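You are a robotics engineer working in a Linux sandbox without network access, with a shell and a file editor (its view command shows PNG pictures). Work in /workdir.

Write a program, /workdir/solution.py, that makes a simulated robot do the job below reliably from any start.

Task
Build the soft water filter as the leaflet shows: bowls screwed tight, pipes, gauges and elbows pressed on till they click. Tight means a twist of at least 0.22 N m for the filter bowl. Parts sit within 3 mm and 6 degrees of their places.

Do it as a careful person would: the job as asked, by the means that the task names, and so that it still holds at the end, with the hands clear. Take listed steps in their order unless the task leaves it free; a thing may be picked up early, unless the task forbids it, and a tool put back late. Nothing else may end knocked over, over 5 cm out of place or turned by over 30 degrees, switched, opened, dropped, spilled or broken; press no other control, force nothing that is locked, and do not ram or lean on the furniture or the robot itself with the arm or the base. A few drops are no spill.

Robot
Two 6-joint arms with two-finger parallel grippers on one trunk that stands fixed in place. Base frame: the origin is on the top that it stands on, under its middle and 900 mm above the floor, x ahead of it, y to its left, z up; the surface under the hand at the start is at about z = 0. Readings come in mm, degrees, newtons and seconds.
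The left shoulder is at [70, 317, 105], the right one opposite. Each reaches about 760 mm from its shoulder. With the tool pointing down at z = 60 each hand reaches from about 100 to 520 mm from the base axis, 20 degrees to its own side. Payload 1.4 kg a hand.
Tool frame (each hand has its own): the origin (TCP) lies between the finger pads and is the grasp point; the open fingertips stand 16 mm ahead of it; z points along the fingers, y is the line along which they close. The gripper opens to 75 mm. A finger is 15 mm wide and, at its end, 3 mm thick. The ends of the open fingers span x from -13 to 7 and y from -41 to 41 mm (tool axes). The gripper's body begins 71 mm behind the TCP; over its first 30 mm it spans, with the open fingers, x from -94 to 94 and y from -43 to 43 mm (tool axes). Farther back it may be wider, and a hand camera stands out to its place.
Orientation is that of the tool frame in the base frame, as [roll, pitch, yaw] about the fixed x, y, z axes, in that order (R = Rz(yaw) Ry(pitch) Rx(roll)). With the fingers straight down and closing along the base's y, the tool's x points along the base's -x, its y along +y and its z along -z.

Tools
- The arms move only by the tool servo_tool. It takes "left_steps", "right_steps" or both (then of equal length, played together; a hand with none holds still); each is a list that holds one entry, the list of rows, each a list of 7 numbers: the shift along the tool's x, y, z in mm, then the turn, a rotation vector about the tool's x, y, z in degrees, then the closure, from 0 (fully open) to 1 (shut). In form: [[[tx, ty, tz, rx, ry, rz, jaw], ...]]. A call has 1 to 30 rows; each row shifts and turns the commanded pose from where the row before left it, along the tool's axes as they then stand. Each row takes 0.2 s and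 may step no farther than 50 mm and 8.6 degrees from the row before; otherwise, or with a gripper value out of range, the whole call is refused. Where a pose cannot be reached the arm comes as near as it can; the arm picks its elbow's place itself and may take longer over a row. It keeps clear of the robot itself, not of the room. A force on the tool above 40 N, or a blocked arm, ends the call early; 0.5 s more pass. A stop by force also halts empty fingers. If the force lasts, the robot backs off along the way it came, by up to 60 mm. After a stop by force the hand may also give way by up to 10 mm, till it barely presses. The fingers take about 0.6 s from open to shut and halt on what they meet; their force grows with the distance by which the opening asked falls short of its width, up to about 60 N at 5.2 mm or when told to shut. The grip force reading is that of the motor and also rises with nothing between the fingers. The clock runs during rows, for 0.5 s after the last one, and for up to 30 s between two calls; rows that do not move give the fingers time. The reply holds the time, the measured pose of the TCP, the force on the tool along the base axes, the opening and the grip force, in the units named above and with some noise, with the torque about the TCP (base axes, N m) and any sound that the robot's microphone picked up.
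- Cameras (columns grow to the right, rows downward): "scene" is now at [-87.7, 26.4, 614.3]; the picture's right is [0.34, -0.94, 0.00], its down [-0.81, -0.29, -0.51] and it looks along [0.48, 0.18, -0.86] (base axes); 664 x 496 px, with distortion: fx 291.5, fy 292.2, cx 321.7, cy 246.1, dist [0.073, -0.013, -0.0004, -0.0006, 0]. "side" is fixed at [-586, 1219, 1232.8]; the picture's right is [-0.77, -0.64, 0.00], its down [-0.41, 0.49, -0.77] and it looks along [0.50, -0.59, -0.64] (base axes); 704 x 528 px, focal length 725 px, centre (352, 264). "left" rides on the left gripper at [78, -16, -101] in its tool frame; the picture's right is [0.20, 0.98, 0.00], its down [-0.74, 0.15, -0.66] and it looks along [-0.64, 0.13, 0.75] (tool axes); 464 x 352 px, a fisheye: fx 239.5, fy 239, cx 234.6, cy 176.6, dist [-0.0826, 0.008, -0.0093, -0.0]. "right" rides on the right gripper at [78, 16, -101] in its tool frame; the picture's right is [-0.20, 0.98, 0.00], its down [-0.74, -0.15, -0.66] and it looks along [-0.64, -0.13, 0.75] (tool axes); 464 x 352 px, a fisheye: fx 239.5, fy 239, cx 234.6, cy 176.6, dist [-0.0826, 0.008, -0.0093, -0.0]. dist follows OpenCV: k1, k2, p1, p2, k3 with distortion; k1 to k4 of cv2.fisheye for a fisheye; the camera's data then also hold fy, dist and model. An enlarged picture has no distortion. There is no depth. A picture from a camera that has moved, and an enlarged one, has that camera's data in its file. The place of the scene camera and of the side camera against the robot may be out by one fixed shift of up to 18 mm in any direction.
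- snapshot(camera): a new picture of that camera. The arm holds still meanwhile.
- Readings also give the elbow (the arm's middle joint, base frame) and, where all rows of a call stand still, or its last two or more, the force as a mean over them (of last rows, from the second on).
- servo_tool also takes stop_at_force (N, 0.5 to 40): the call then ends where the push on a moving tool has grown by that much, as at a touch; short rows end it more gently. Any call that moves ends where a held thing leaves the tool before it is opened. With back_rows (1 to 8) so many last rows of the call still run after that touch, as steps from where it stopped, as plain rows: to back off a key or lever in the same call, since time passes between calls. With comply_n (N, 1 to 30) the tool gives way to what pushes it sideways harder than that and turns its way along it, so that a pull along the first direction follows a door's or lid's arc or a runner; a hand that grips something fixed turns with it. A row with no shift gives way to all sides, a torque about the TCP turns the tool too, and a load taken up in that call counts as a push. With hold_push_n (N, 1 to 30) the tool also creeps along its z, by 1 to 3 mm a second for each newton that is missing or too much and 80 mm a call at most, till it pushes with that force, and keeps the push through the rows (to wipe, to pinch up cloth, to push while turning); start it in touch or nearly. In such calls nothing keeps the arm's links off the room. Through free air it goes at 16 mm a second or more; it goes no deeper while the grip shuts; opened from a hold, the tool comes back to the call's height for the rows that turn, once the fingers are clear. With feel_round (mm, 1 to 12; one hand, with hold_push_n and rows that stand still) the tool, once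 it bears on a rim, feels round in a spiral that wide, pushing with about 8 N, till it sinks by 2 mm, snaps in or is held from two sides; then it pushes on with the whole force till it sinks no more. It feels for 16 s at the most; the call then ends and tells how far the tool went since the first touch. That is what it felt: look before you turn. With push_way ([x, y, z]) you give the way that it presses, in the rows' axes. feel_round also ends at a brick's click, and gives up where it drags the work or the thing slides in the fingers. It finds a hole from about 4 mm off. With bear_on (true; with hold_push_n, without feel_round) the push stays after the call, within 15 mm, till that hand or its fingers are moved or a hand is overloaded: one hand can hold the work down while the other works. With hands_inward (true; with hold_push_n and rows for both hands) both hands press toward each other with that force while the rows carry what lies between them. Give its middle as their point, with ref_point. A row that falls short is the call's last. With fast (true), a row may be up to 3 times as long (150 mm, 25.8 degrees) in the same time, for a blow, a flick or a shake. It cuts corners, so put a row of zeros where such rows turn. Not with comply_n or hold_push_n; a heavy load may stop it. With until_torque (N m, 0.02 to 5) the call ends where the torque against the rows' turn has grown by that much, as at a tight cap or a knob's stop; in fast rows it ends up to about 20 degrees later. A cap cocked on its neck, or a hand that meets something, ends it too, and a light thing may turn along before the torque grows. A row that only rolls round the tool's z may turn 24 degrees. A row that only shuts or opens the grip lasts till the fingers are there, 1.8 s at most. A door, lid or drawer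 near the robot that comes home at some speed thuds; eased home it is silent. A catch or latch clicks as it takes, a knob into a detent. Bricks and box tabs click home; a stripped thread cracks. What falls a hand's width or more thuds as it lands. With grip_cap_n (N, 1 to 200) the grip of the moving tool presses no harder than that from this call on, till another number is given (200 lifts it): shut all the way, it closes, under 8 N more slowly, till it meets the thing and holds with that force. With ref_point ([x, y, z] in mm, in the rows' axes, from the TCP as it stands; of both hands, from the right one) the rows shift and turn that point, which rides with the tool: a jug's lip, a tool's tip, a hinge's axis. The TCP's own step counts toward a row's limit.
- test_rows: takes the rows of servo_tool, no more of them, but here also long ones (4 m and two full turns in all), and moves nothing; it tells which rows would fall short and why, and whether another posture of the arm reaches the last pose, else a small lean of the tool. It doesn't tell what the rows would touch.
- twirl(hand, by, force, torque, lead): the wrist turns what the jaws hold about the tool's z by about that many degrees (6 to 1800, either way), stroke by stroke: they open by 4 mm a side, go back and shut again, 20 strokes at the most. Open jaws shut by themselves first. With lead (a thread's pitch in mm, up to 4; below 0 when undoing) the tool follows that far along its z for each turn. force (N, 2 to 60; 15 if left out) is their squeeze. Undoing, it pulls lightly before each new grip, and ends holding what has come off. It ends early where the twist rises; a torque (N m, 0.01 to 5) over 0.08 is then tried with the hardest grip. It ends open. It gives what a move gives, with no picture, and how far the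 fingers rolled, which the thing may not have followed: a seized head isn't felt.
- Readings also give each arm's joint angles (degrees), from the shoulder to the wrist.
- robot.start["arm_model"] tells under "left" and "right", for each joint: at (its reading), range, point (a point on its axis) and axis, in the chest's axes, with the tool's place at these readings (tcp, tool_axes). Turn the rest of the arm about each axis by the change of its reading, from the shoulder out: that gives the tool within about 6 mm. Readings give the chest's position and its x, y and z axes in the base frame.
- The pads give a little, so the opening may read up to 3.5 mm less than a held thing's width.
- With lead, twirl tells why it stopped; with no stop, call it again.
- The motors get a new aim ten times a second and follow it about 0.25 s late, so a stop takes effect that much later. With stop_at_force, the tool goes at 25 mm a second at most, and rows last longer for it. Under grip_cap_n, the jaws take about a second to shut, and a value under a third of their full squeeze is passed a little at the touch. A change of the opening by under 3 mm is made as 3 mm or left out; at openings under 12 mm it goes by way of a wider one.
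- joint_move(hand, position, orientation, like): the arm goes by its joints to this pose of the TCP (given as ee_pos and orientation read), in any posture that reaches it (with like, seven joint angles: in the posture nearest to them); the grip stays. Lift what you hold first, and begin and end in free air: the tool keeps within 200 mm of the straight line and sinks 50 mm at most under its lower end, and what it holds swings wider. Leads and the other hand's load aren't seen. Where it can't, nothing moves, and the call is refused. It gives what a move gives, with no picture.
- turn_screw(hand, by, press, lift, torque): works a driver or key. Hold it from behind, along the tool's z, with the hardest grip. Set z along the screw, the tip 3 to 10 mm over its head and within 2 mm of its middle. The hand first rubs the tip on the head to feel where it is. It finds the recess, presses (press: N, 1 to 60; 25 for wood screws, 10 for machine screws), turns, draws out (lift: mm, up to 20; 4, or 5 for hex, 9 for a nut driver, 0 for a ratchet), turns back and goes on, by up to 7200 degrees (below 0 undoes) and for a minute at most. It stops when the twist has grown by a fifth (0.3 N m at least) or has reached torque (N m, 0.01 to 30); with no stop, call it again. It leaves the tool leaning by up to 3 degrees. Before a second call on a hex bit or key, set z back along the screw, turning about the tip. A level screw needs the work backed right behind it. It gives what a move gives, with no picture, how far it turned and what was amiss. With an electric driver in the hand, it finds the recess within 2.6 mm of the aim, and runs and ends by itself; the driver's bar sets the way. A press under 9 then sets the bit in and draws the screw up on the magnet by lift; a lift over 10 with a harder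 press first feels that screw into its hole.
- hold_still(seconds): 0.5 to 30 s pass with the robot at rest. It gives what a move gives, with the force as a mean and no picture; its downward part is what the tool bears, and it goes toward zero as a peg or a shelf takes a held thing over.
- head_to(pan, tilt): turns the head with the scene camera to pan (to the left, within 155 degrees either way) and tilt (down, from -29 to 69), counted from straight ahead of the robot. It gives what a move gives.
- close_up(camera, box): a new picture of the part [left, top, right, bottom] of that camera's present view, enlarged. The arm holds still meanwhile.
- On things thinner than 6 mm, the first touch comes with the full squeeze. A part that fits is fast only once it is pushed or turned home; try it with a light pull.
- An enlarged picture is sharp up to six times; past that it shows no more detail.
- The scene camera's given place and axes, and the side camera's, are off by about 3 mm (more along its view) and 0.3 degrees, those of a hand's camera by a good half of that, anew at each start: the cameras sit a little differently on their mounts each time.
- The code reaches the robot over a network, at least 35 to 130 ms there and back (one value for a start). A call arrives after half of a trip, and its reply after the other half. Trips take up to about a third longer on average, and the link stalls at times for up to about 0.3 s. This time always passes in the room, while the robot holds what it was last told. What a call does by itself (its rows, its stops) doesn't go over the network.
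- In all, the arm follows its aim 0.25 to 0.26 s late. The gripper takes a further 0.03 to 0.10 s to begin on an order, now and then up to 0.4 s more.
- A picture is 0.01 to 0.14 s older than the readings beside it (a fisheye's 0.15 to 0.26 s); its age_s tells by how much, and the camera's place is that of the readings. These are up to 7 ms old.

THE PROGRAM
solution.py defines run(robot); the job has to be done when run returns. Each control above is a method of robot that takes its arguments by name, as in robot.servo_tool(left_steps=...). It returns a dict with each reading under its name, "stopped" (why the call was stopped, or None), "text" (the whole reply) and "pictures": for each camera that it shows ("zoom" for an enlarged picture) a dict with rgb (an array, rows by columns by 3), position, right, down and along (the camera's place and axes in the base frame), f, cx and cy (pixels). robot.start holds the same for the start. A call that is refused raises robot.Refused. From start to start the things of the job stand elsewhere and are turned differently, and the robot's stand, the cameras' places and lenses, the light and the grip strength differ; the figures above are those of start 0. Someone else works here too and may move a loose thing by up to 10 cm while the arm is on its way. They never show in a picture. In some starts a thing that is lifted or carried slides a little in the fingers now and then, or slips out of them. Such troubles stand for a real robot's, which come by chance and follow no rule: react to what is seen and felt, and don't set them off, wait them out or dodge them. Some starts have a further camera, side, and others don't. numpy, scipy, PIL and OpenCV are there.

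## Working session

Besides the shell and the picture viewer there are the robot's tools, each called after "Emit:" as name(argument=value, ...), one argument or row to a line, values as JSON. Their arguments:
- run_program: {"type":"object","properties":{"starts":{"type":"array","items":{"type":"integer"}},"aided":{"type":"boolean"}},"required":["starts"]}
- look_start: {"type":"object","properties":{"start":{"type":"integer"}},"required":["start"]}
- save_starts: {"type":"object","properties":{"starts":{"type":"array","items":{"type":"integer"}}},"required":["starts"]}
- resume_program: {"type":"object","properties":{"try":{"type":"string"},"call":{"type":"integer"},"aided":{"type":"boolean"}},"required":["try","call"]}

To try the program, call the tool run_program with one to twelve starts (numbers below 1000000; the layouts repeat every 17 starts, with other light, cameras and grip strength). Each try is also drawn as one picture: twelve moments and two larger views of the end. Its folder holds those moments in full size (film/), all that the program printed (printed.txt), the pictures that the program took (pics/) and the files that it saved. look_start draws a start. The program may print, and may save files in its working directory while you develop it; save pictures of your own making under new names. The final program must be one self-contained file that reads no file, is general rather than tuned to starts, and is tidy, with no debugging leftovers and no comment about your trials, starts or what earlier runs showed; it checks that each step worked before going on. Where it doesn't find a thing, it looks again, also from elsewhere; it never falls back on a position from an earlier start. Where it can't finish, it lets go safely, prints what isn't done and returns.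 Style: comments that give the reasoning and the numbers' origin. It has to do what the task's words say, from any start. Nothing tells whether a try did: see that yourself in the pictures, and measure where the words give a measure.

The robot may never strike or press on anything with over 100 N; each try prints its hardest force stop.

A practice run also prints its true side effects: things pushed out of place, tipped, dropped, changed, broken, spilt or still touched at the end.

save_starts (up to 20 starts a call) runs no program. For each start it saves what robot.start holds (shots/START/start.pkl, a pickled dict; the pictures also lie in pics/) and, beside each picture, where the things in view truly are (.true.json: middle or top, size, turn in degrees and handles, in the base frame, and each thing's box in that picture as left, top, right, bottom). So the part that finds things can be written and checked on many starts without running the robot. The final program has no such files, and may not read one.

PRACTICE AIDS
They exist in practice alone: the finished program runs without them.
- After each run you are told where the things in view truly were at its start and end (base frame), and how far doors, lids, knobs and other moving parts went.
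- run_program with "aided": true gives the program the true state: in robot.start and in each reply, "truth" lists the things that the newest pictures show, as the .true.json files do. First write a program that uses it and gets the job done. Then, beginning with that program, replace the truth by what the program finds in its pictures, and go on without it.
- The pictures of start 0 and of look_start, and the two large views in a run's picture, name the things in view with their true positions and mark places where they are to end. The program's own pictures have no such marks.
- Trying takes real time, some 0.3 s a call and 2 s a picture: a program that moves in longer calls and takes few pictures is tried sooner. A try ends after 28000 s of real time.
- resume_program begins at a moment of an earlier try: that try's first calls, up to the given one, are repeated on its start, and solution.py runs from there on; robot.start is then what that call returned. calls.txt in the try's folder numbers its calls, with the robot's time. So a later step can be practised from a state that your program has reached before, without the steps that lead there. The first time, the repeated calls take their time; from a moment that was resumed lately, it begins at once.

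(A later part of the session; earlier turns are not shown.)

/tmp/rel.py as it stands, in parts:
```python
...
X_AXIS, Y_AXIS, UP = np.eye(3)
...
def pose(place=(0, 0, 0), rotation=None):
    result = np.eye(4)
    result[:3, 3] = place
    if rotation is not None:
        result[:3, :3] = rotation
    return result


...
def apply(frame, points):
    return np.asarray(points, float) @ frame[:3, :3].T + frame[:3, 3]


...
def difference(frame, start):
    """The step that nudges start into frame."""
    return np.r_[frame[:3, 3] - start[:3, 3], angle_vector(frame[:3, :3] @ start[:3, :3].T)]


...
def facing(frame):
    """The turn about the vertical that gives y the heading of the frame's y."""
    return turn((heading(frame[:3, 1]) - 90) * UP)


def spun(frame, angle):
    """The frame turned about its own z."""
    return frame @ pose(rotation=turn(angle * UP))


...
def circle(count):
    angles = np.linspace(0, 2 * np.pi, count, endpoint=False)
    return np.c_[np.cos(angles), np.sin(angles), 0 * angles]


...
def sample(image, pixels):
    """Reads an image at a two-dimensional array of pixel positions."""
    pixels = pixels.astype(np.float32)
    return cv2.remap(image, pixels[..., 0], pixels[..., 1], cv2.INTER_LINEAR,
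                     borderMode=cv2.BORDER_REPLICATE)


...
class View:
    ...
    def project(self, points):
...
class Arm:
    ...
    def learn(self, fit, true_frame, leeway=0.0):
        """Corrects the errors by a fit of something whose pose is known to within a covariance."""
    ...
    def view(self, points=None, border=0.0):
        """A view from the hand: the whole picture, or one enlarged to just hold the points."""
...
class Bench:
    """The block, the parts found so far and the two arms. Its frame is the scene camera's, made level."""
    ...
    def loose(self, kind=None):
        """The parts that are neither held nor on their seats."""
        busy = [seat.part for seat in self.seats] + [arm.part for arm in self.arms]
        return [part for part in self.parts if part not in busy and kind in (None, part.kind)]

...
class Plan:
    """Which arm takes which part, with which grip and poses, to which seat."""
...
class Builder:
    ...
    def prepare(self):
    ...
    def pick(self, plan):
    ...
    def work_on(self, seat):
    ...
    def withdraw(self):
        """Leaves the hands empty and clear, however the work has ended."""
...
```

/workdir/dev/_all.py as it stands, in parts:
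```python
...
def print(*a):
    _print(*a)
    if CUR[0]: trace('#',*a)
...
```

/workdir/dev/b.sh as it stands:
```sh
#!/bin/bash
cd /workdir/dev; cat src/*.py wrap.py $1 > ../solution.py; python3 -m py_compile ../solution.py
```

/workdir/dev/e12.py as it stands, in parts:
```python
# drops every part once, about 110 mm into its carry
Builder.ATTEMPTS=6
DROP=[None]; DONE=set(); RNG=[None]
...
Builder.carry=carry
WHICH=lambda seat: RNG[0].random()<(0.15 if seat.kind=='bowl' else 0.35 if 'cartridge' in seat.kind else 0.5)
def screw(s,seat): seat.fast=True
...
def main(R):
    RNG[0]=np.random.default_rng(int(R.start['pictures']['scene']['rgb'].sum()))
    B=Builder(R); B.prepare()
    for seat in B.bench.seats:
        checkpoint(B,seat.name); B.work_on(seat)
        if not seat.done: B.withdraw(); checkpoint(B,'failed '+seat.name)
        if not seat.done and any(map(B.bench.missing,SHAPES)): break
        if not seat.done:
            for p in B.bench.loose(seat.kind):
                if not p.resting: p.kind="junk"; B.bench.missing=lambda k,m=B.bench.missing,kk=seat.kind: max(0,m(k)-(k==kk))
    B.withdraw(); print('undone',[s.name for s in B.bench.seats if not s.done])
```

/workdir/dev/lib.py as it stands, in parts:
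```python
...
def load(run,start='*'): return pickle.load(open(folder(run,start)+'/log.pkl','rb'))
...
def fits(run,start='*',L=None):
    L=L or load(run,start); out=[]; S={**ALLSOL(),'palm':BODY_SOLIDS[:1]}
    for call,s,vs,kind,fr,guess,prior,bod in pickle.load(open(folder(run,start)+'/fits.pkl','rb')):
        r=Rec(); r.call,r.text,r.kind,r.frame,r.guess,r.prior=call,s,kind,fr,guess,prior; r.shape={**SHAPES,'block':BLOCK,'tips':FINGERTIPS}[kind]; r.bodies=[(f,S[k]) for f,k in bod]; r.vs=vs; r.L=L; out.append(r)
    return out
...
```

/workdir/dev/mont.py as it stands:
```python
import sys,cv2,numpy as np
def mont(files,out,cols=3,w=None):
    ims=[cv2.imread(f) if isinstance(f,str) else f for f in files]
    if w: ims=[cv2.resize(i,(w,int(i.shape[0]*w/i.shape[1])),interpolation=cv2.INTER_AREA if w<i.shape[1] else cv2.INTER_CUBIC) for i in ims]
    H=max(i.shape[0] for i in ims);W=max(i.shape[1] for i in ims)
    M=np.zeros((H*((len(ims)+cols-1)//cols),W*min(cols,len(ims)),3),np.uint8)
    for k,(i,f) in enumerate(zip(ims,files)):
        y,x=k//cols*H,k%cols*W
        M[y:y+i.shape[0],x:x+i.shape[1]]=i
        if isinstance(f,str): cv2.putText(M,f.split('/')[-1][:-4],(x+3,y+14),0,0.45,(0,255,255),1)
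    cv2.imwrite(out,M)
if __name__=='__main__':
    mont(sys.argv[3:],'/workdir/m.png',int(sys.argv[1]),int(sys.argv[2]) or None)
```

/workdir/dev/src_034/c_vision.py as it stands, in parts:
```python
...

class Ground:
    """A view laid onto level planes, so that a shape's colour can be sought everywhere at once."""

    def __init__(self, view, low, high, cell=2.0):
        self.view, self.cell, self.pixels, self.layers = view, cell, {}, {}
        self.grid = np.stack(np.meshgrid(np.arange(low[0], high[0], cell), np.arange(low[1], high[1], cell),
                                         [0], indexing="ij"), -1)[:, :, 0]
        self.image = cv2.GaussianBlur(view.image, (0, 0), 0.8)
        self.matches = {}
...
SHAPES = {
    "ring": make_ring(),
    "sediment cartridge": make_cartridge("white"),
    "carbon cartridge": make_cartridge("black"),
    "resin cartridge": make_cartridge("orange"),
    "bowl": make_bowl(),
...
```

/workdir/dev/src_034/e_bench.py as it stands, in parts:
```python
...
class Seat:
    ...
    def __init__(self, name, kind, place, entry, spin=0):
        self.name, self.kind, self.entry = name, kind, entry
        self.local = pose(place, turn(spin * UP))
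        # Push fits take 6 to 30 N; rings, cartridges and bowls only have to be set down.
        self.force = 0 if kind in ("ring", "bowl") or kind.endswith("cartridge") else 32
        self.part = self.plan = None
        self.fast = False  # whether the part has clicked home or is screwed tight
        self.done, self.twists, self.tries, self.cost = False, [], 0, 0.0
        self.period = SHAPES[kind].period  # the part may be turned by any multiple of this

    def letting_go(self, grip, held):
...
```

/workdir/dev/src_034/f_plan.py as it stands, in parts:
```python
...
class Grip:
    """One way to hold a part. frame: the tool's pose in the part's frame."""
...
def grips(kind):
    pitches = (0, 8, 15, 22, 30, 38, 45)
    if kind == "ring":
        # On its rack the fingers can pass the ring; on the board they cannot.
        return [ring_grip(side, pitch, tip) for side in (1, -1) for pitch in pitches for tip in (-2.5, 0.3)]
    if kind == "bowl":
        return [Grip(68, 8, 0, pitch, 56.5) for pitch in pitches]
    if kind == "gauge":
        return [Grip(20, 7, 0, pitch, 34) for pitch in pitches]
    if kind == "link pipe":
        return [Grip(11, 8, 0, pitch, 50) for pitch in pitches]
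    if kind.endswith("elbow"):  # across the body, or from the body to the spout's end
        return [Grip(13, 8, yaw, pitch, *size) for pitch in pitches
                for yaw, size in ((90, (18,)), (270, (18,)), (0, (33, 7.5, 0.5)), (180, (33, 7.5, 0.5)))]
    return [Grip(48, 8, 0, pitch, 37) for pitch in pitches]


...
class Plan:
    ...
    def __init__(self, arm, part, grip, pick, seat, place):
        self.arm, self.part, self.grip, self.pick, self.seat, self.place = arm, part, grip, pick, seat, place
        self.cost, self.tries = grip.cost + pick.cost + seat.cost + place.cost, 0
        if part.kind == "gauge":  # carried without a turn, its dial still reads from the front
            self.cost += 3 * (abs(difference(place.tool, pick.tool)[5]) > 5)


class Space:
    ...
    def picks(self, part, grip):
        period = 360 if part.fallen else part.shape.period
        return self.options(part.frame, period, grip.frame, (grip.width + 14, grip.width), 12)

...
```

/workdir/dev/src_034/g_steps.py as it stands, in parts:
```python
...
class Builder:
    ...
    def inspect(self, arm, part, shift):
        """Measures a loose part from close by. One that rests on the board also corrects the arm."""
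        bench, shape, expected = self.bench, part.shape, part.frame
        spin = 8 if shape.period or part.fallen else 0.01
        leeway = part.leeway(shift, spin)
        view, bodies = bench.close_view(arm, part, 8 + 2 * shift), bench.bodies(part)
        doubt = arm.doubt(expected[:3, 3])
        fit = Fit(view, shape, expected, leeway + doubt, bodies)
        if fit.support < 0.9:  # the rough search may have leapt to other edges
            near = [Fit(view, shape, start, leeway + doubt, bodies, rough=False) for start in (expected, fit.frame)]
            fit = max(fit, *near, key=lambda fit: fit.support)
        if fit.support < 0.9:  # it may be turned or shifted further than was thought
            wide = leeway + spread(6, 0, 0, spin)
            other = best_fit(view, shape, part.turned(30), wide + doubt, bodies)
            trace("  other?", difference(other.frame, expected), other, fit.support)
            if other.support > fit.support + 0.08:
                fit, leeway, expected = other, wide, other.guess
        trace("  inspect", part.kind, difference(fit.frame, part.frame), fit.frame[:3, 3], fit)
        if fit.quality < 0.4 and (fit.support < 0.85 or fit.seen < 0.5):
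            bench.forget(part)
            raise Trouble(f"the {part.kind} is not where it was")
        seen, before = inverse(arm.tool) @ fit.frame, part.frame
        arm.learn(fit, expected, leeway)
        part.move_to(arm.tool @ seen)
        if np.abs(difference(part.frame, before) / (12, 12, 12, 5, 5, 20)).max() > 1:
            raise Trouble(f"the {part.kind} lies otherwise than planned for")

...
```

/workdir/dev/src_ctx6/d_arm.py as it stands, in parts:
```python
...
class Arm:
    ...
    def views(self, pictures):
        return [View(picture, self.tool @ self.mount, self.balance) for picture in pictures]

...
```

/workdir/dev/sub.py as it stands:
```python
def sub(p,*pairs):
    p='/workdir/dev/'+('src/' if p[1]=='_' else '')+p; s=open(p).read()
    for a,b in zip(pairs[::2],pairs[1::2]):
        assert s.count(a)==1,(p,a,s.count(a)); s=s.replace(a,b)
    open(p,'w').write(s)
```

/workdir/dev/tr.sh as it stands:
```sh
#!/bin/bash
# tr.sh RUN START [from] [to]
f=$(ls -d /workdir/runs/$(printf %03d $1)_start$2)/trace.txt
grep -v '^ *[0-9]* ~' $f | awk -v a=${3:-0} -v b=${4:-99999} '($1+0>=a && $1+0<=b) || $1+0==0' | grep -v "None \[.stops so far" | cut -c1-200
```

```bash
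cd /workdir/runs; for f in 02[4-9]*/trace.txt 030*/trace.txt 034*/trace.txt; do grep -v "^ *[0-9]* ~" $f | grep -B2 -A6 "# .*\(is not where it was\|lies otherwise\)" | grep "found\|#\|inspect" | grep -v block | head -4 | cut -c1-150 | sed "s|^|${f%%/*} |"; done | head -90
```

```text
026_start34  617    inspect bowl [ 5.2 -1.7  0.5  0.1  0.1 -0. ] [399.8 581.1   7.8] s0.18 c0.27 v1.00 q0.09 n27
026_start34  617  # sediment bowl: the bowl is not where it was
026_start34  623    found bowl [386.4 528.8   7.3] 0.75
026_start34  627    inspect bowl [-0.   1.6  0.9 -0.3 -0.2  0. ] [386.3 530.4   8.2] s0.86 c0.79 v1.00 q0.73 n126
026_start36  152  # Not done: carbon sealing ring, resin sealing ring, resin cartridge, carbon cartridge, sediment cartridge, resin bowl, carbon bowl, sediment bo
026_start38  262    inspect bowl [22.3  8.5  0.6  0.6 -0.  -0. ] [465.5 418.4  18.8] s0.21 c0.31 v1.00 q0.11 n31
026_start38  262  # resin bowl: the bowl is not where it was
026_start38  268    found bowl [392.3 418.6  18.6] 0.75
026_start38  272    inspect bowl [ 0.8 -0.4 -0.5  0.   0.1 -0. ] [393.1 418.2  18.1] s0.84 c0.88 v1.00 q0.77 n123
026_start39  109  # Not done: carbon sealing ring, resin sealing ring, resin cartridge, carbon cartridge, sediment cartridge, resin bowl, carbon bowl, sediment bo
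026_start41  977    inspect link pipe [-0.8 -0.2  0.5  0.1 -0.   0.2] [223.8 404.2  19.3] s0.98 c0.09 v1.00 q0.36 n175
026_start41  977  # first link pipe: the link pipe is not where it was
026_start41  983    found link pipe [224.6 404.7  18.8] 0.81
026_start41  987    inspect link pipe [-0.9 -0.5  0.5 -0.   0.   0.1] [223.7 404.2  19.3] s0.98 c0.09 v1.00 q0.36 n176
026_start50  940    inspect gauge [ 4.1 15.6 -0.4 -0.  -0.1  0. ] [213.3 480.4  15.2] s0.94 c0.95 v1.00 q0.91 n146
026_start50  940  # outlet gauge: the gauge lies otherwise than planned for
026_start50  946    inspect gauge [ 0.7  1.2 -0.1 -0.2 -0.2  0. ] [213.8 480.9  15. ] s0.96 c0.95 v1.00 q0.93 n150
026_start50  948    inspect gauge [-0.1  0.1 -0.1 -0.1 -0.1  0. ] [213.6 481.   14.9] s0.96 c0.95 v1.00 q0.92 n149
027_start44  441    inspect bowl [-3.2  4.6  0.6 -0.1 -0.2  0. ] [412.3 392.5  16.2] s0.33 c0.29 v1.00 q0.17 n48
027_start44  441  # carbon bowl: the bowl is not where it was
027_start44  447    found bowl [390.6 439.7  15.4] 0.77
027_start44  450    inspect bowl [ 1.1  0.4  0.1  0.2 -0.1 -0. ] [391.7 440.1  15.5] s0.80 c0.86 v1.00 q0.72 n118
027_start51  950    inspect inlet elbow [  -1.6   -0.     1.    -0.3    0.3 -157.2] [211.8 559.5  15.3] s0.93 c0.72 v1.00 q0.75 n105
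027_start51  950  # inlet elbow: the inlet elbow lies otherwise than planned for
027_start51  955    inspect inlet elbow [0.6 0.3 0.3 0.3 0.3 0. ] [212.3 559.3  15. ] s0.91 c0.70 v1.00 q0.72 n93
027_start51  957    inspect inlet elbow [-1.1  0.7  0.  -0.3  0.4 -6.1] [211.2 559.9  14.8] s0.99 c0.50 v1.00 q0.64 n104
027_start58  139    inspect ring [-18.3  -0.1   3.4   0.1  -1.2   0. ] [ 362.8 -240.6   23.2] s0.99 c0.99 v1.00 q0.98 n127
027_start58  139  # resin sealing ring: the ring lies otherwise than planned for
027_start58  144    inspect ring [-1.2 -0.1  0.5  0.3 -0.5 -0. ] [ 362.4 -240.3   21.4] s0.97 c0.97 v0.97 q0.95 n120
027_start58  146    inspect ring [ 0.3  0.5  0.1  0.3 -0.4  0. ] [ 362.4 -240.    21. ] s0.98 c0.92 v0.87 q0.92 n109
030_start53 1387    inspect outlet elbow [  1.7  -0.2   1.4  -0.5   0.3 130.1] [ 246.9 -206.6    8.9] s1.00 c0.92 v1.00 q0.94 n131
030_start53 1387  # outlet elbow: the outlet elbow lies otherwise than planned for
030_start53 1395    inspect outlet elbow [ 0.4 -2.9 -0.5 -0.1  0.3 -0.7] [ 246.7 -209.5    7.5] s0.99 c0.94 v1.00 q0.95 n119
030_start53 1398    inspect outlet elbow [-0.5  0.1  0.1 -0.1  0.2 -0.1] [ 246.5 -209.     7.9] s1.00 c0.88 v1.00 q0.91 n122
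030_start54 1098    inspect inlet elbow [-1.7 -3.  -0.1 -0.   0.1  0.9] [355.3 431.9   9.5] s0.31 c0.61 v1.00 q0.23 n38
030_start54 1098  # inlet elbow: the inlet elbow is not where it was
030_start54 1168  # inlet elbow: a inlet elbow is not to be seen
030_start54 1172  # Not done: inlet elbow, outlet elbow
030_start55  981    inspect outlet elbow [  1.1   0.    0.3  -0.6  -0.1 127.3] [ 243.9 -221.1   14.3] s0.98 c0.92 v1.00 q0.93 n129
030_start55  981  # outlet elbow: the outlet elbow lies otherwise than planned for
030_start55  988    inspect outlet elbow [ 0.5 -1.9 -0.5 -0.1  0.1 -0.2] [ 244.  -223.    13.6] s0.98 c0.95 v1.00 q0.95 n119
030_start55  990    inspect outlet elbow [-0.1 -0.5  0.1 -0.   0.1 -0.1] [ 244.1 -223.3   14. ] s1.00 c0.90 v1.00 q0.93 n122
030_start57  245    inspect bowl [-24.8  18.6  -0.5  -0.    1.2   0.1] [422.7 503.6  14.1] s0.46 c0.58 v1.00 q0.33 n66
030_start57  245  # resin bowl: the bowl is not where it was
030_start57  251    found bowl [416.1 500.9  15.1] 0.76
030_start57  254    inspect bowl [ 0.2  1.  -1.2  0.2  0.8 -0. ] [416.3 501.9  13.8] s0.77 c0.79 v1.00 q0.66 n113
030_start60 1045    inspect outlet elbow [ -2.1   0.5   0.3  -0.8  -0.1 129.4] [ 233.6 -228.     7.5] s0.98 c0.95 v0.96 q0.95 n124
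030_start60 1045  # outlet elbow: the outlet elbow lies otherwise than planned for
030_start60 1052    inspect outlet elbow [ 2.1 -1.3 -0.4 -0.1  0.4 -0.3] [ 235.3 -229.3    6.8] s0.99 c0.94 v1.00 q0.95 n119
030_start60 1055    inspect outlet elbow [ 0.3 -0.9 -0.  -0.1  0.4 -0.3] [ 235.9 -229.9    7.1] s0.99 c0.89 v1.00 q0.91 n121
030_start61  411    inspect bowl [-0.1 -7.9 -0.7 -0.   0.1 -0. ] [425.1 472.7   9.5] s0.11 c0.21 v1.00 q0.05 n16
030_start61  411  # carbon bowl: the bowl is not where it was
030_start61  417    found bowl [374.8 501.7  10.6] 0.74
030_start61  420    inspect bowl [ 2.   0.1 -0.6 -0.1  0.1 -0. ] [376.8 501.8  10. ] s0.86 c0.83 v1.00 q0.75 n125
034_start68  614    inspect bowl [-26.7   0.9  -4.3   0.4   1.3   0.1] [379.  581.5   9. ] s0.53 c0.73 v0.90 q0.43 n70
034_start68  614  # sediment bowl: the bowl lies otherwise than planned for
034_start68  619    inspect bowl [-4.4 -8.4  0.2  0.3 -0.3 -0. ] [378.1 573.5  12.2] s0.86 c0.70 v0.95 q0.68 n121
034_start68  621    inspect bowl [ 0.2 -0.3  0.4  0.4 -0.1 -0. ] [378.2 573.4  12.5] s0.80 c0.64 v1.00 q0.60 n118
034_start71  954    inspect inlet elbow [-16.5  11.8   0.4   0.   -0.   85.7] [281.3 505.7  13.7] s0.13 c0.01 v0.91 q0.04 n15
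034_start71  954  # inlet elbow: the inlet elbow is not where it was
034_start71  961    found inlet elbow [222.4 531.8  22.7] -90 -31.6 90.4 0.77
034_start73  635    inspect bowl [-8.1  7.1  1.1 -0.2 -0.3  0.1] [433.3 593.6  21.1] s0.27 c0.26 v1.00 q0.13 n39
034_start73  635  # sediment bowl: the bowl is not where it was
034_start73  640    found bowl [401.7 496.8  59.7] 0 -0.31 0.00 0.69
034_start73  643    inspect bowl [-1.  -0.3  1.1 -0.1 -0.   0. ] [400.7 496.5  17.8] s0.87 c0.84 v1.00 q0.78 n127
```

```bash
cd /workdir/dev; cat > e13.py <<'EOF'
# does a turned gauge / elbow click?
Builder.ATTEMPTS=1
_pi=Plan.__init__
def pi(s,arm,part,grip,pick,seat,place):
    _pi(s,arm,part,grip,pick,seat,place)
    if part.kind=='gauge': s.cost+=-3+0.2*abs(abs(difference(place.tool,pick.tool)[5])-60)
Plan.__init__=pi
def main(R):
    B=Builder(R); B.prepare()
    for seat in B.bench.seats:
        if seat.name=='inlet elbow': seat.local=spun(seat.local,-45)
        if seat.name=='outlet elbow': seat.local=spun(seat.local,15)
        if seat.name in('inlet gauge','inlet elbow','outlet elbow'): B.work_on(seat); print(seat.name,seat.fast,seat.done)
    B.withdraw()
EOF
./b.sh e13.py
```

```text
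(no output)
```

Emit:
run_program(
  starts=[1],
)

```text
start 1: the program ran to its end; ended at 323 s after 169 calls; force stops 0; side effects: none; picture: runs/035_start1/film.png
truly, at the start (base frame, mm): filter block middle [331.0, 182.0, 35.0], turned -90.0 degrees; sealing ring middle [335.0, -153.0, 19.0], turned -90.0 degrees; sediment cartridge middle [346.0, 482.0, 47.0], turned -90.0 degrees; sealing ring middle [335.0, -238.0, 19.0], turned -90.0 degrees; carbon cartridge middle [346.0, 567.0, 47.0], turned -90.0 degrees; sealing ring middle [435.0, -238.0, 19.0], turned -90.0 degrees; resin cartridge middle [346.0, 397.0, 47.0], turned -90.0 degrees; filter bowl middle [441.0, 397.0, 55.0], turned -90.0 degrees; filter bowl middle [441.0, 482.0, 55.0], turned -90.0 degrees; filter bowl middle [441.0, 567.0, 55.0], turned -90.0 degrees; inlet elbow middle [246.0, 560.0, 26.0], turned -90.0 degrees; outlet elbow middle [245.0, -235.0, 26.0], turned -90.0 degrees; pressure gauge middle [246.0, 482.0, 27.0], turned -90.0 degrees; link pipe middle [246.0, 404.0, 25.0], turned -90.0 degrees; pressure gauge middle [245.0, -158.0, 27.0], turned -90.0 degrees; link pipe middle [435.0, -148.0, 25.0], turned -90.0 degrees
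truly, at the end (base frame, mm): filter block middle [331.0, 182.0, 35.0], turned -90.0 degrees; sealing ring middle [335.0, -153.0, 19.0], turned -90.0 degrees; sediment cartridge middle [346.0, 482.0, 47.0], turned -90.0 degrees; sealing ring middle [335.0, -238.0, 19.0], turned -90.0 degrees; carbon cartridge middle [346.0, 567.0, 47.0], turned -90.0 degrees; sealing ring middle [435.0, -238.0, 19.0], turned -90.0 degrees; resin cartridge middle [346.0, 397.0, 47.0], turned -90.0 degrees; filter bowl middle [441.0, 397.0, 55.0], turned -90.0 degrees; filter bowl middle [441.0, 482.0, 55.0], turned -90.0 degrees; filter bowl middle [441.0, 567.0, 55.0], turned -90.0 degrees; inlet elbow middle [290.0, 328.0, 56.0], turned -135.0 degrees; outlet elbow middle [286.0, 35.0, 56.0], turned -75.0 degrees; pressure gauge middle [285.0, 280.0, 57.0], turned -150.0 degrees; link pipe middle [246.0, 404.0, 25.0], turned -90.0 degrees; pressure gauge middle [245.0, -158.0, 27.0], turned -90.0 degrees; link pipe middle [435.0, -148.0, 25.0], turned -90.0 degrees
inlet gauge True True
inlet elbow True True
outlet elbow True True
cpu 80
```

```bash
cd /workdir/dev; cat lib.py | head -60; cat sh.py; ./tr.sh 34 65 | grep -n "gauge" | head -30
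```

```text
import glob,pickle,time,sys,json
_src=''.join(open(f).read() for f in sorted(glob.glob('/workdir/dev/src/*.py')))+open('/workdir/dev/wrap.py').read()
open('/workdir/dev/_all.py','w').write(_src)
exec(compile(_src,'/workdir/dev/_all.py','exec'))
from mont import mont
def folder(run,start='*'): return glob.glob(f'/workdir/runs/{run:03d}_start{start}')[0]
def rgb(p):
    if 'rgb' not in p: p['rgb']=cv2.imdecode(p['png'],1)
    return p
def load(run,start='*'): return pickle.load(open(folder(run,start)+'/log.pkl','rb'))
def pics(run,start='*'):
    L=load(run,start); out=[]
    for i,e in enumerate(L):
        n,k,r=e[:3]
        if 'left_ee_pos' in r: last=r
        for c,p in r.get('pictures',{}).items():
            p=rgb(dict(p)); p['cam']=k.get('camera',c); p['call']=i; p['last']=last; out.append(p)
    return out,L
def readtool(p,h=None):
    from scipy.spatial.transform import Rotation as Rot
    h=h or p['cam']; return pose(p['last'][h+'_ee_pos'],Rot.from_euler('xyz',p['last'][h+'_orientation'],degrees=True).as_matrix())
def show(fits,vi=0,crop=True,size=460,view=None,text=None):
    fits=fits if isinstance(fits,list) else [fits]; v=view or (fits[0].views[vi] if isinstance(fits[0],Rec) else fits[0].view); im=v.picture['rgb'][...,::-1].copy(); U=[]
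    for f in fits:
        eye=v.frame[:3,3]; rows=f.shape.outline(apply(inverse(f.frame),eye)); X=apply(f.frame,rows[:,:3]); hid=hidden(eye,X,f.bodies); U+=list(zip(v.project(X),hid))
    P=np.array([u for u,_ in U]); H,W=im.shape[:2]; x0=y0=0; s=size/max(H,W)
    if crop:
        lo=np.clip(P.min(0),0,[W,H]);hi=np.clip(P.max(0),0,[W,H]); c=(lo+hi)/2; r=min(max((hi-lo).max()*.7,10),max(H,W)/2); x0,y0=c-r; s=size/(2*r)
    M=np.array([[s,0,-x0*s],[0,s,-y0*s]]); im=cv2.warpAffine(im,M,(size,size if crop else int(H*s)),flags=cv2.INTER_CUBIC)
    for u,hid in U:
        if np.abs(u).max()<5000: cv2.circle(im,(int((u[0]-x0)*s*16),int((u[1]-y0)*s*16)),14,(0,0,255) if hid else (0,255,255),-1,cv2.LINE_AA,4)
    cv2.putText(im,text or str(fits[0]),(3,im.shape[0]-6),0,.45,(255,255,0),1)
    return im
def truth(st,cam='scene'):
    d=json.load(open(glob.glob(f'/workdir/shots/{st}/**/*{cam}*.true.json',recursive=True)[0])); return d if isinstance(d,list) else d['things']
class Rec: pass
def fits(run,start='*',L=None):
    L=L or load(run,start); out=[]; S={**ALLSOL(),'palm':BODY_SOLIDS[:1]}
    for call,s,vs,kind,fr,guess,prior,bod in pickle.load(open(folder(run,start)+'/fits.pkl','rb')):
        r=Rec(); r.call,r.text,r.kind,r.frame,r.guess,r.prior=call,s,kind,fr,guess,prior; r.shape={**SHAPES,'block':BLOCK,'tips':FINGERTIPS}[kind]; r.bodies=[(f,S[k]) for f,k in bod]; r.vs=vs; r.L=L; out.append(r)
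    return out
Rec.views=property(lambda r:[View(rgb(r.L[i[0]][2]['pictures'][i[1]]),f) for i,f in r.vs])
# python3 sh.py RUN START call call ... : overlays of the traced fits at those calls (or plain pictures)
from lib import *
run,st=int(sys.argv[1]),sys.argv[2]; L=load(run,st); F=fits(run,st,L); ims=[]
for c in sys.argv[3:]:
    plain=c.endswith('p'); c=int(c.rstrip('p')); G=[] if plain else [f for f in F if f.call==c][-6:]
    for f in G: ims.append(show(f,text='%d %s %s'%(c,f.kind[:8],f.text[-30:]),size=440))
    if not G:
        for p in L[c][2].get('pictures',{}).values():
            im=rgb(p)['rgb'][...,::-1]; im=cv2.resize(im,(440,int(440*im.shape[0]/im.shape[1]))); cv2.putText(im,str(c),(3,14),0,.5,(255,255,0),1); ims.append(im)
mont(ims,'/workdir/m.png',4)
4:   9    found gauge [249.2 479.2  27.5] 0 -0.01 0.00 0.84
7:   9    found gauge [ 248.6 -160.5   27.6] 0 -0.15 0.00 0.74
381: 871    checkpoint inlet gauge 871
382: 871  SEAT inlet gauge left [ 248.6 -160.5    9.6] pitch 38 yaw -45.2 -45.1 cost 1.1 0.04 0.48
383: 877    inspect gauge [-0.9  1.  -1.2  0.2 -0.  -0. ] [ 247.7 -159.6    8.4] s0.98 c0.96 v1.00 q0.95 n153
384: 879    inspect gauge [-0.4 -0.3 -0.3  0.  -0.  -0. ] [ 247.4 -160.4    9. ] s0.92 c0.94 v1.00 q0.88 n145
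386: 882    held gauge [ 0.4  0.4  0.5 -0.1 -0.9 -0.1] [17.4 -0.1 32.6] s0.98 c0.85 v0.78 q0.88 n125
387: 886    held gauge [ 0.5 -0.5 -0.2 -0.2  0.1  0. ] [16.9 -0.  33.1] s0.93 c0.86 v0.78 q0.84 n119
390: 889    held gauge [-0.  -0.  -0.  -0.2  0.2  0. ] [17.  -0.1 33.2] s0.99 c0.85 v0.79 q0.89 n128
403: 903    checkpoint outlet gauge 903
404: 903  SEAT outlet gauge left [249.2 479.2   9.5] pitch 38 yaw 45.0 44.9 cost 1.1 0.23 0.95
405: 906    inspect gauge [-0.3 -0.6  1.5  0.1 -0.2 -0. ] [248.9 478.6  10.9] s0.97 c0.96 v1.00 q0.95 n150
406: 908    inspect gauge [-0.3 -0.4 -0.2  0.1 -0.  -0. ] [248.1 477.7   9.8] s0.94 c0.96 v1.00 q0.91 n146
408: 911    held gauge [ 1.3  1.4  0.5  1.  -0.5 -0. ] [15.9  0.1 32.7] s0.97 c0.87 v0.77 q0.88 n122
409: 915    held gauge [-0.3 -0.2  0.  -0.2  0.   0. ] [16.2  0.1 32.5] s0.98 c0.78 v0.77 q0.83 n124
412: 918    held gauge [ 0.   0.1  0.   0.1  0.1 -0. ] [16.1  0.2 32.5] s1.00 c0.79 v0.77 q0.86 n126
```

```bash
cd /workdir/dev; cat > t47.py <<'EOF'
from lib import *
ims=[]
for st in (65,67,70,75):
    L=load(34,st); F=[f for f in fits(34,st,L) if f.kind=='gauge' and 'inspect' in f.text]
    for f in F[:4]:
        v=f.views[0]; fr=pose(f.frame[:3,3],f.frame[:3,:3]@facing(f.frame).T)
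        g=np.linspace(18,-18,300); P=np.stack(np.meshgrid(g,g,[36],indexing='ij'),-1)[:,:,0]
        im=sample(v.image,v.project(apply(fr,P))).clip(0,255).astype(np.uint8)[...,::-1].copy(); cv2.putText(im,'%d %d'%(st,f.call),(3,14),0,.5,(255,255,0),1); ims.append(im)
mont(ims,'/workdir/m.png',4)
EOF
python3 t47.py
```

```text
(no output)
```

View /workdir/m.png

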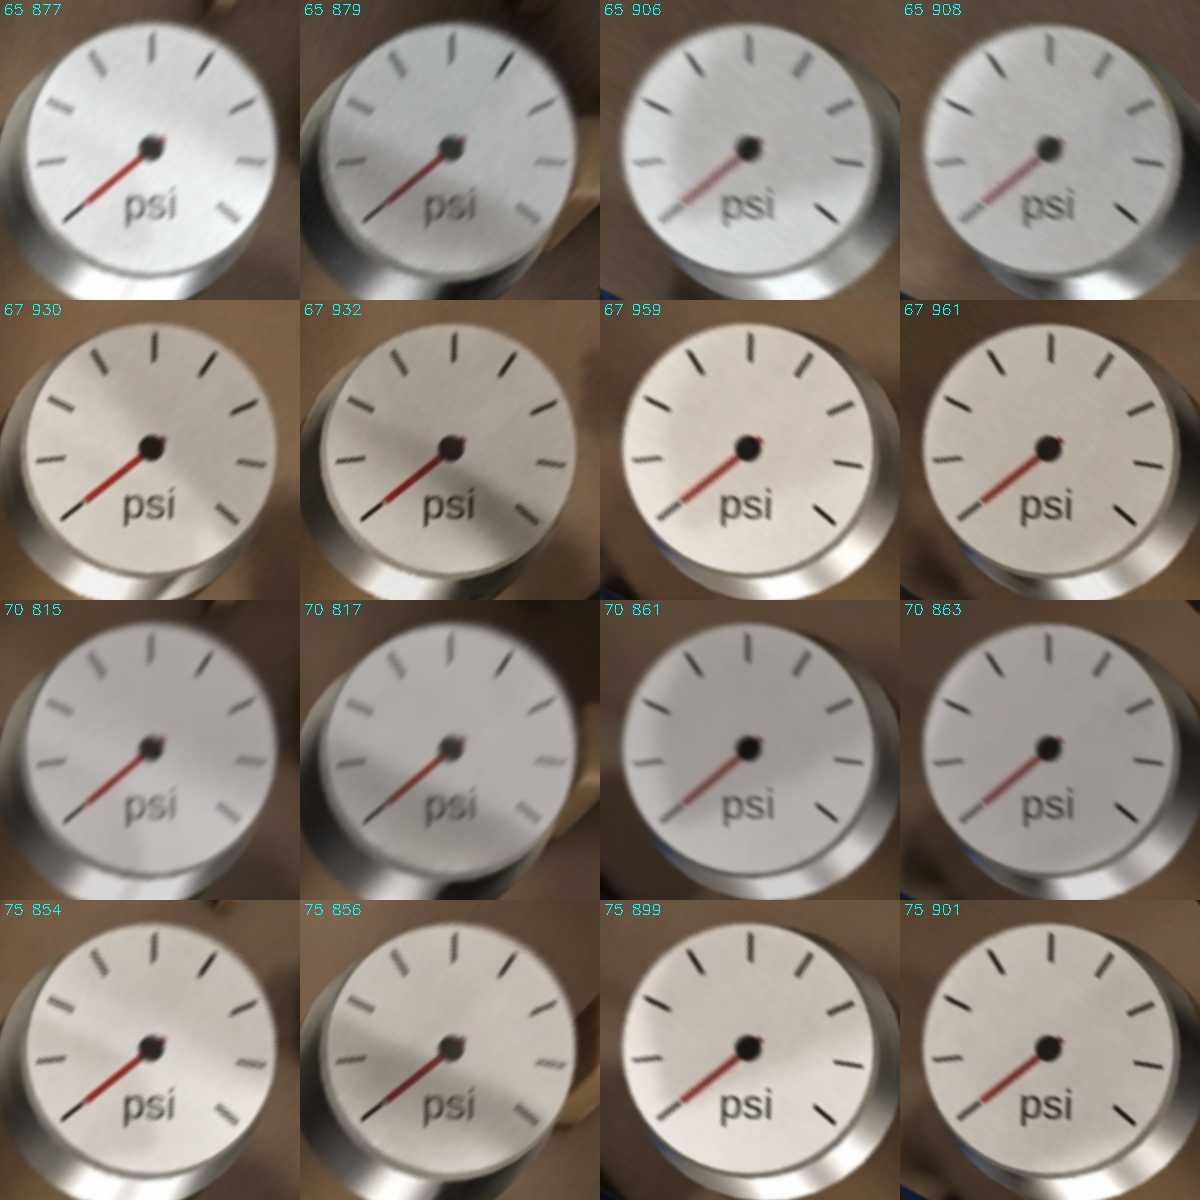

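```bash
cd /workdir/dev; cat > /tmp/ed.py <<'EOF'
from sub import sub
sub('c_vision.py','''class Ground:''','''def dial_turn(view, frame):
    """How far an upright gauge is turned from the frame. Its needle rests 130 degrees from x."""
    spokes = np.einsum("r,aj->arj", np.arange(3, 10), circle(180)) + SHAPES["gauge"].height * UP
    logs = np.log(sample(view.image, view.project(apply(frame, spokes))) + 8)
    redness = (logs[..., 0] - logs[..., 1]).mean(1)
    # The needle stands out by 0.3 or more; where it is hidden, the frame is taken to be right.
    return 2 * redness.argmax() - 130 if redness.max() > np.median(redness) + 0.12 else 0


class Ground:''')
sub('e_bench.py','''        self.period = SHAPES[kind].period  # the part may be turned by any multiple of this
''','''        # The part may be turned by any multiple of this. A gauge is round, but is to read from the front.
        self.period = 360 if kind == "gauge" else SHAPES[kind].period
''')
sub('f_plan.py','''        return [Grip(20, 7, 0, pitch, 34) for pitch in pitches]''','''        return [Grip(20, 7, yaw, pitch, 34) for pitch in pitches for yaw in range(0, 360, 15)]''',
'''        self.cost, self.tries = grip.cost + pick.cost + seat.cost + place.cost, 0
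        if part.kind == "gauge":  # carried without a turn, its dial still reads from the front
            self.cost += 3 * (abs(difference(place.tool, pick.tool)[5]) > 5)
''','''        self.cost = grip.cost + pick.cost + seat.cost + place.cost
''',
'''period = 360 if part.fallen else part.shape.period''','''period = 360 if part.fallen or part.kind == "gauge" else part.shape.period''')
sub('g_steps.py','''        arm.learn(fit, expected, leeway)
''','''        arm.learn(fit, expected, leeway)
        if part.kind == "gauge" and not part.fallen:
            seen = spun(seen, dial_turn(view, fit.frame))
''')
EOF
PYTHONPATH=. python3 /tmp/ed.py; grep -n "\.tries" src/*.py; cat > t47.py <<'EOF'
from lib import *
import t32
for d in sorted(glob.glob('/workdir/runs/030_*')+glob.glob('/workdir/runs/034_*')):
    run,st=int(d.split('/')[-1][:3]),d.split('start')[1]
    L=load(run,st); A=fits(run,st,L); F=[f for f in A if f.kind=='gauge' and 'inspect' in f.text]; blk=[f for f in A if f.kind=='block'][-1].guess
    o=[]
    for f in F:
        v=f.views[0]; fr=pose(f.frame[:3,3],f.frame[:3,:3]@facing(f.frame).T@blk[:3,:3])
        spokes = np.einsum("r,aj->arj", np.arange(3, 10), circle(180)) + 36 * UP
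        logs = np.log(sample(v.image, v.project(apply(fr, spokes))) + 8); red=(logs[...,0]-logs[...,1]).mean(1)
        o.append('%d(%.2f,%.2f)'%(dial_turn(v,fr),red.max()-np.median(red),np.sort(red)[-25]-np.median(red)))
    print(run,st,*o)
EOF
python3 t47.py
```

```text
src/e_bench.py:15:        self.done, self.twists, self.tries, self.cost = False, [], 0, 0.0
src/g_steps.py:387:                if seat.tries % 3 and tilt(arm.source) < 45 and self.replan(arm, [seat]):
src/g_steps.py:612:        for seat.tries in range(self.ATTEMPTS):
src/g_steps.py:614:                if seat.tries:
30 52 0(0.67,0.01) 0(0.52,0.01) -2(0.31,0.00) -2(0.33,0.00)
30 53 0(0.68,0.00) -2(0.37,0.01) -2(0.23,0.01) 0(0.22,0.01)
30 54 0(0.81,0.01) 0(0.58,0.00) -2(0.20,0.01) -2(0.19,0.01)
30 55 0(0.48,0.00) -2(0.38,0.00) -2(0.23,0.00) -2(0.24,0.00)
30 56 0(0.77,0.00) 0(0.56,0.01) -2(0.38,0.00) -2(0.44,0.00)
30 57 0(0.66,0.00) 0(0.51,0.01) -2(0.29,0.00) -2(0.31,0.00)
30 59 0(0.82,0.01) 0(0.60,0.02) -2(0.40,0.00) -2(0.40,0.01)
30 60 0(0.74,0.00) 0(0.54,0.01) -2(0.37,0.00) -2(0.38,0.00)
30 61 0(0.85,0.01) 0(0.88,0.01) -2(0.36,0.00) -2(0.40,0.00)
30 62 0(0.60,0.01) 0(0.46,0.02) -2(0.21,0.00) 0(0.20,0.01)
34 65 0(0.71,0.01) 0(0.53,0.02) -2(0.19,0.00) 0(0.19,0.01)
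34 66 0(0.72,0.00) 0(0.57,0.02) -2(0.32,0.00) -2(0.35,0.00)
34 67 0(0.99,0.00) 0(0.97,0.01) -2(0.56,0.00) -2(0.56,0.01)
34 68 0(0.86,0.00) 0(0.83,0.01) -2(0.36,0.00) -2(0.36,0.00)
34 69 0(0.73,0.01) 0(0.53,0.01) -2(0.37,0.01) -2(0.41,0.00)
34 70 0(0.61,0.00) 0(0.49,0.01) -2(0.32,0.00) -2(0.33,0.01)
34 71 0(0.90,0.00) 0(0.51,0.01) -2(0.26,0.01) -2(0.25,0.01)
34 72 0(0.63,0.00) 0(0.49,0.01) -2(0.34,0.00) -2(0.36,0.00)
34 73 0(0.75,0.01) 0(0.46,0.01) -2(0.28,0.00) -2(0.26,0.01)
34 75 0(0.91,0.00) 0(0.70,0.01) -2(0.57,0.00) -2(0.55,0.00)
```

```bash
cd /workdir/dev; cat > /tmp/ed.py <<'EOF'
from sub import sub
sub('c_vision.py','rests 130 degrees','rests 129 degrees','''    # The needle stands out by 0.3 or more; where it is hidden, the frame is taken to be right.
    return 2 * redness.argmax() - 130 if redness.max() > np.median(redness) + 0.12 else 0''',
'''    # The needle stands out by some 0.3, the grain by 0.02. If it is hidden, the frame is taken to be right.
    return 2 * redness.argmax() - 129 if redness.max() > np.median(redness) + 0.08 else 0''')
s=open('/workdir/dev/e12.py').read()
s=s[:s.index("        if not seat.done and any(map")]+'''        if not seat.done and any(map(B.bench.missing,SHAPES)): break
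        if not seat.done:
            for p in B.bench.loose(seat.kind):
                if not p.resting: p.kind="junk"; JUNK.append(seat.kind)
    B.withdraw(); print('undone',[s.name for s in B.bench.seats if not s.done])
JUNK=[]; _missing=Bench.missing
Bench.missing=lambda s,k: max(0,_missing(s,k)-JUNK.count(k))
'''
s=s.replace("(0.15 if seat.kind=='bowl' else 0.35 if 'cartridge' in seat.kind else 0.5)","(0.15 if seat.kind=='bowl' else 0.25 if 'cartridge' in seat.kind else 0.75 if seat.kind=='gauge' else 0.4)").replace("ATTEMPTS=6","ATTEMPTS=7")
open('/workdir/dev/e12.py','w').write(s)
EOF
PYTHONPATH=. python3 /tmp/ed.py; ./b.sh e12.py; python3 release.py /tmp/rel.py; awk 'length>120{print FILENAME": "FNR": "$0}' src/*.py | grep -v "trace("
```

```text
long 1066 121
long 1830 121
long 1998 123
long 2125 123
2266 lines
src/e_bench.py: 37:         lowest = min(apply(frame, FINGER_SOLIDS[0].points)[:, 2].min() for frame in finger_frames(tool, grip.width + 10))
src/g_steps.py: 201:             slid = best_fit(view, part.shape, [raised(guess, -drop) for drop in (0, 8, 16, 24)], arm.slack(4, 8), bodies)
src/g_steps.py: 376:             spots = [Spot(part.kind, spot.local, spot.cost, *end) for spot in self.bench.spots(part, seat) for end in ends]
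src/g_steps.py: 505:         stations = [(start, 36), (start, 2.5), (28.5, 2.5), (35, 2.5), (35, 36), (-27, 36), (-27, 22), (-27, 6), (-29, 36)]
```

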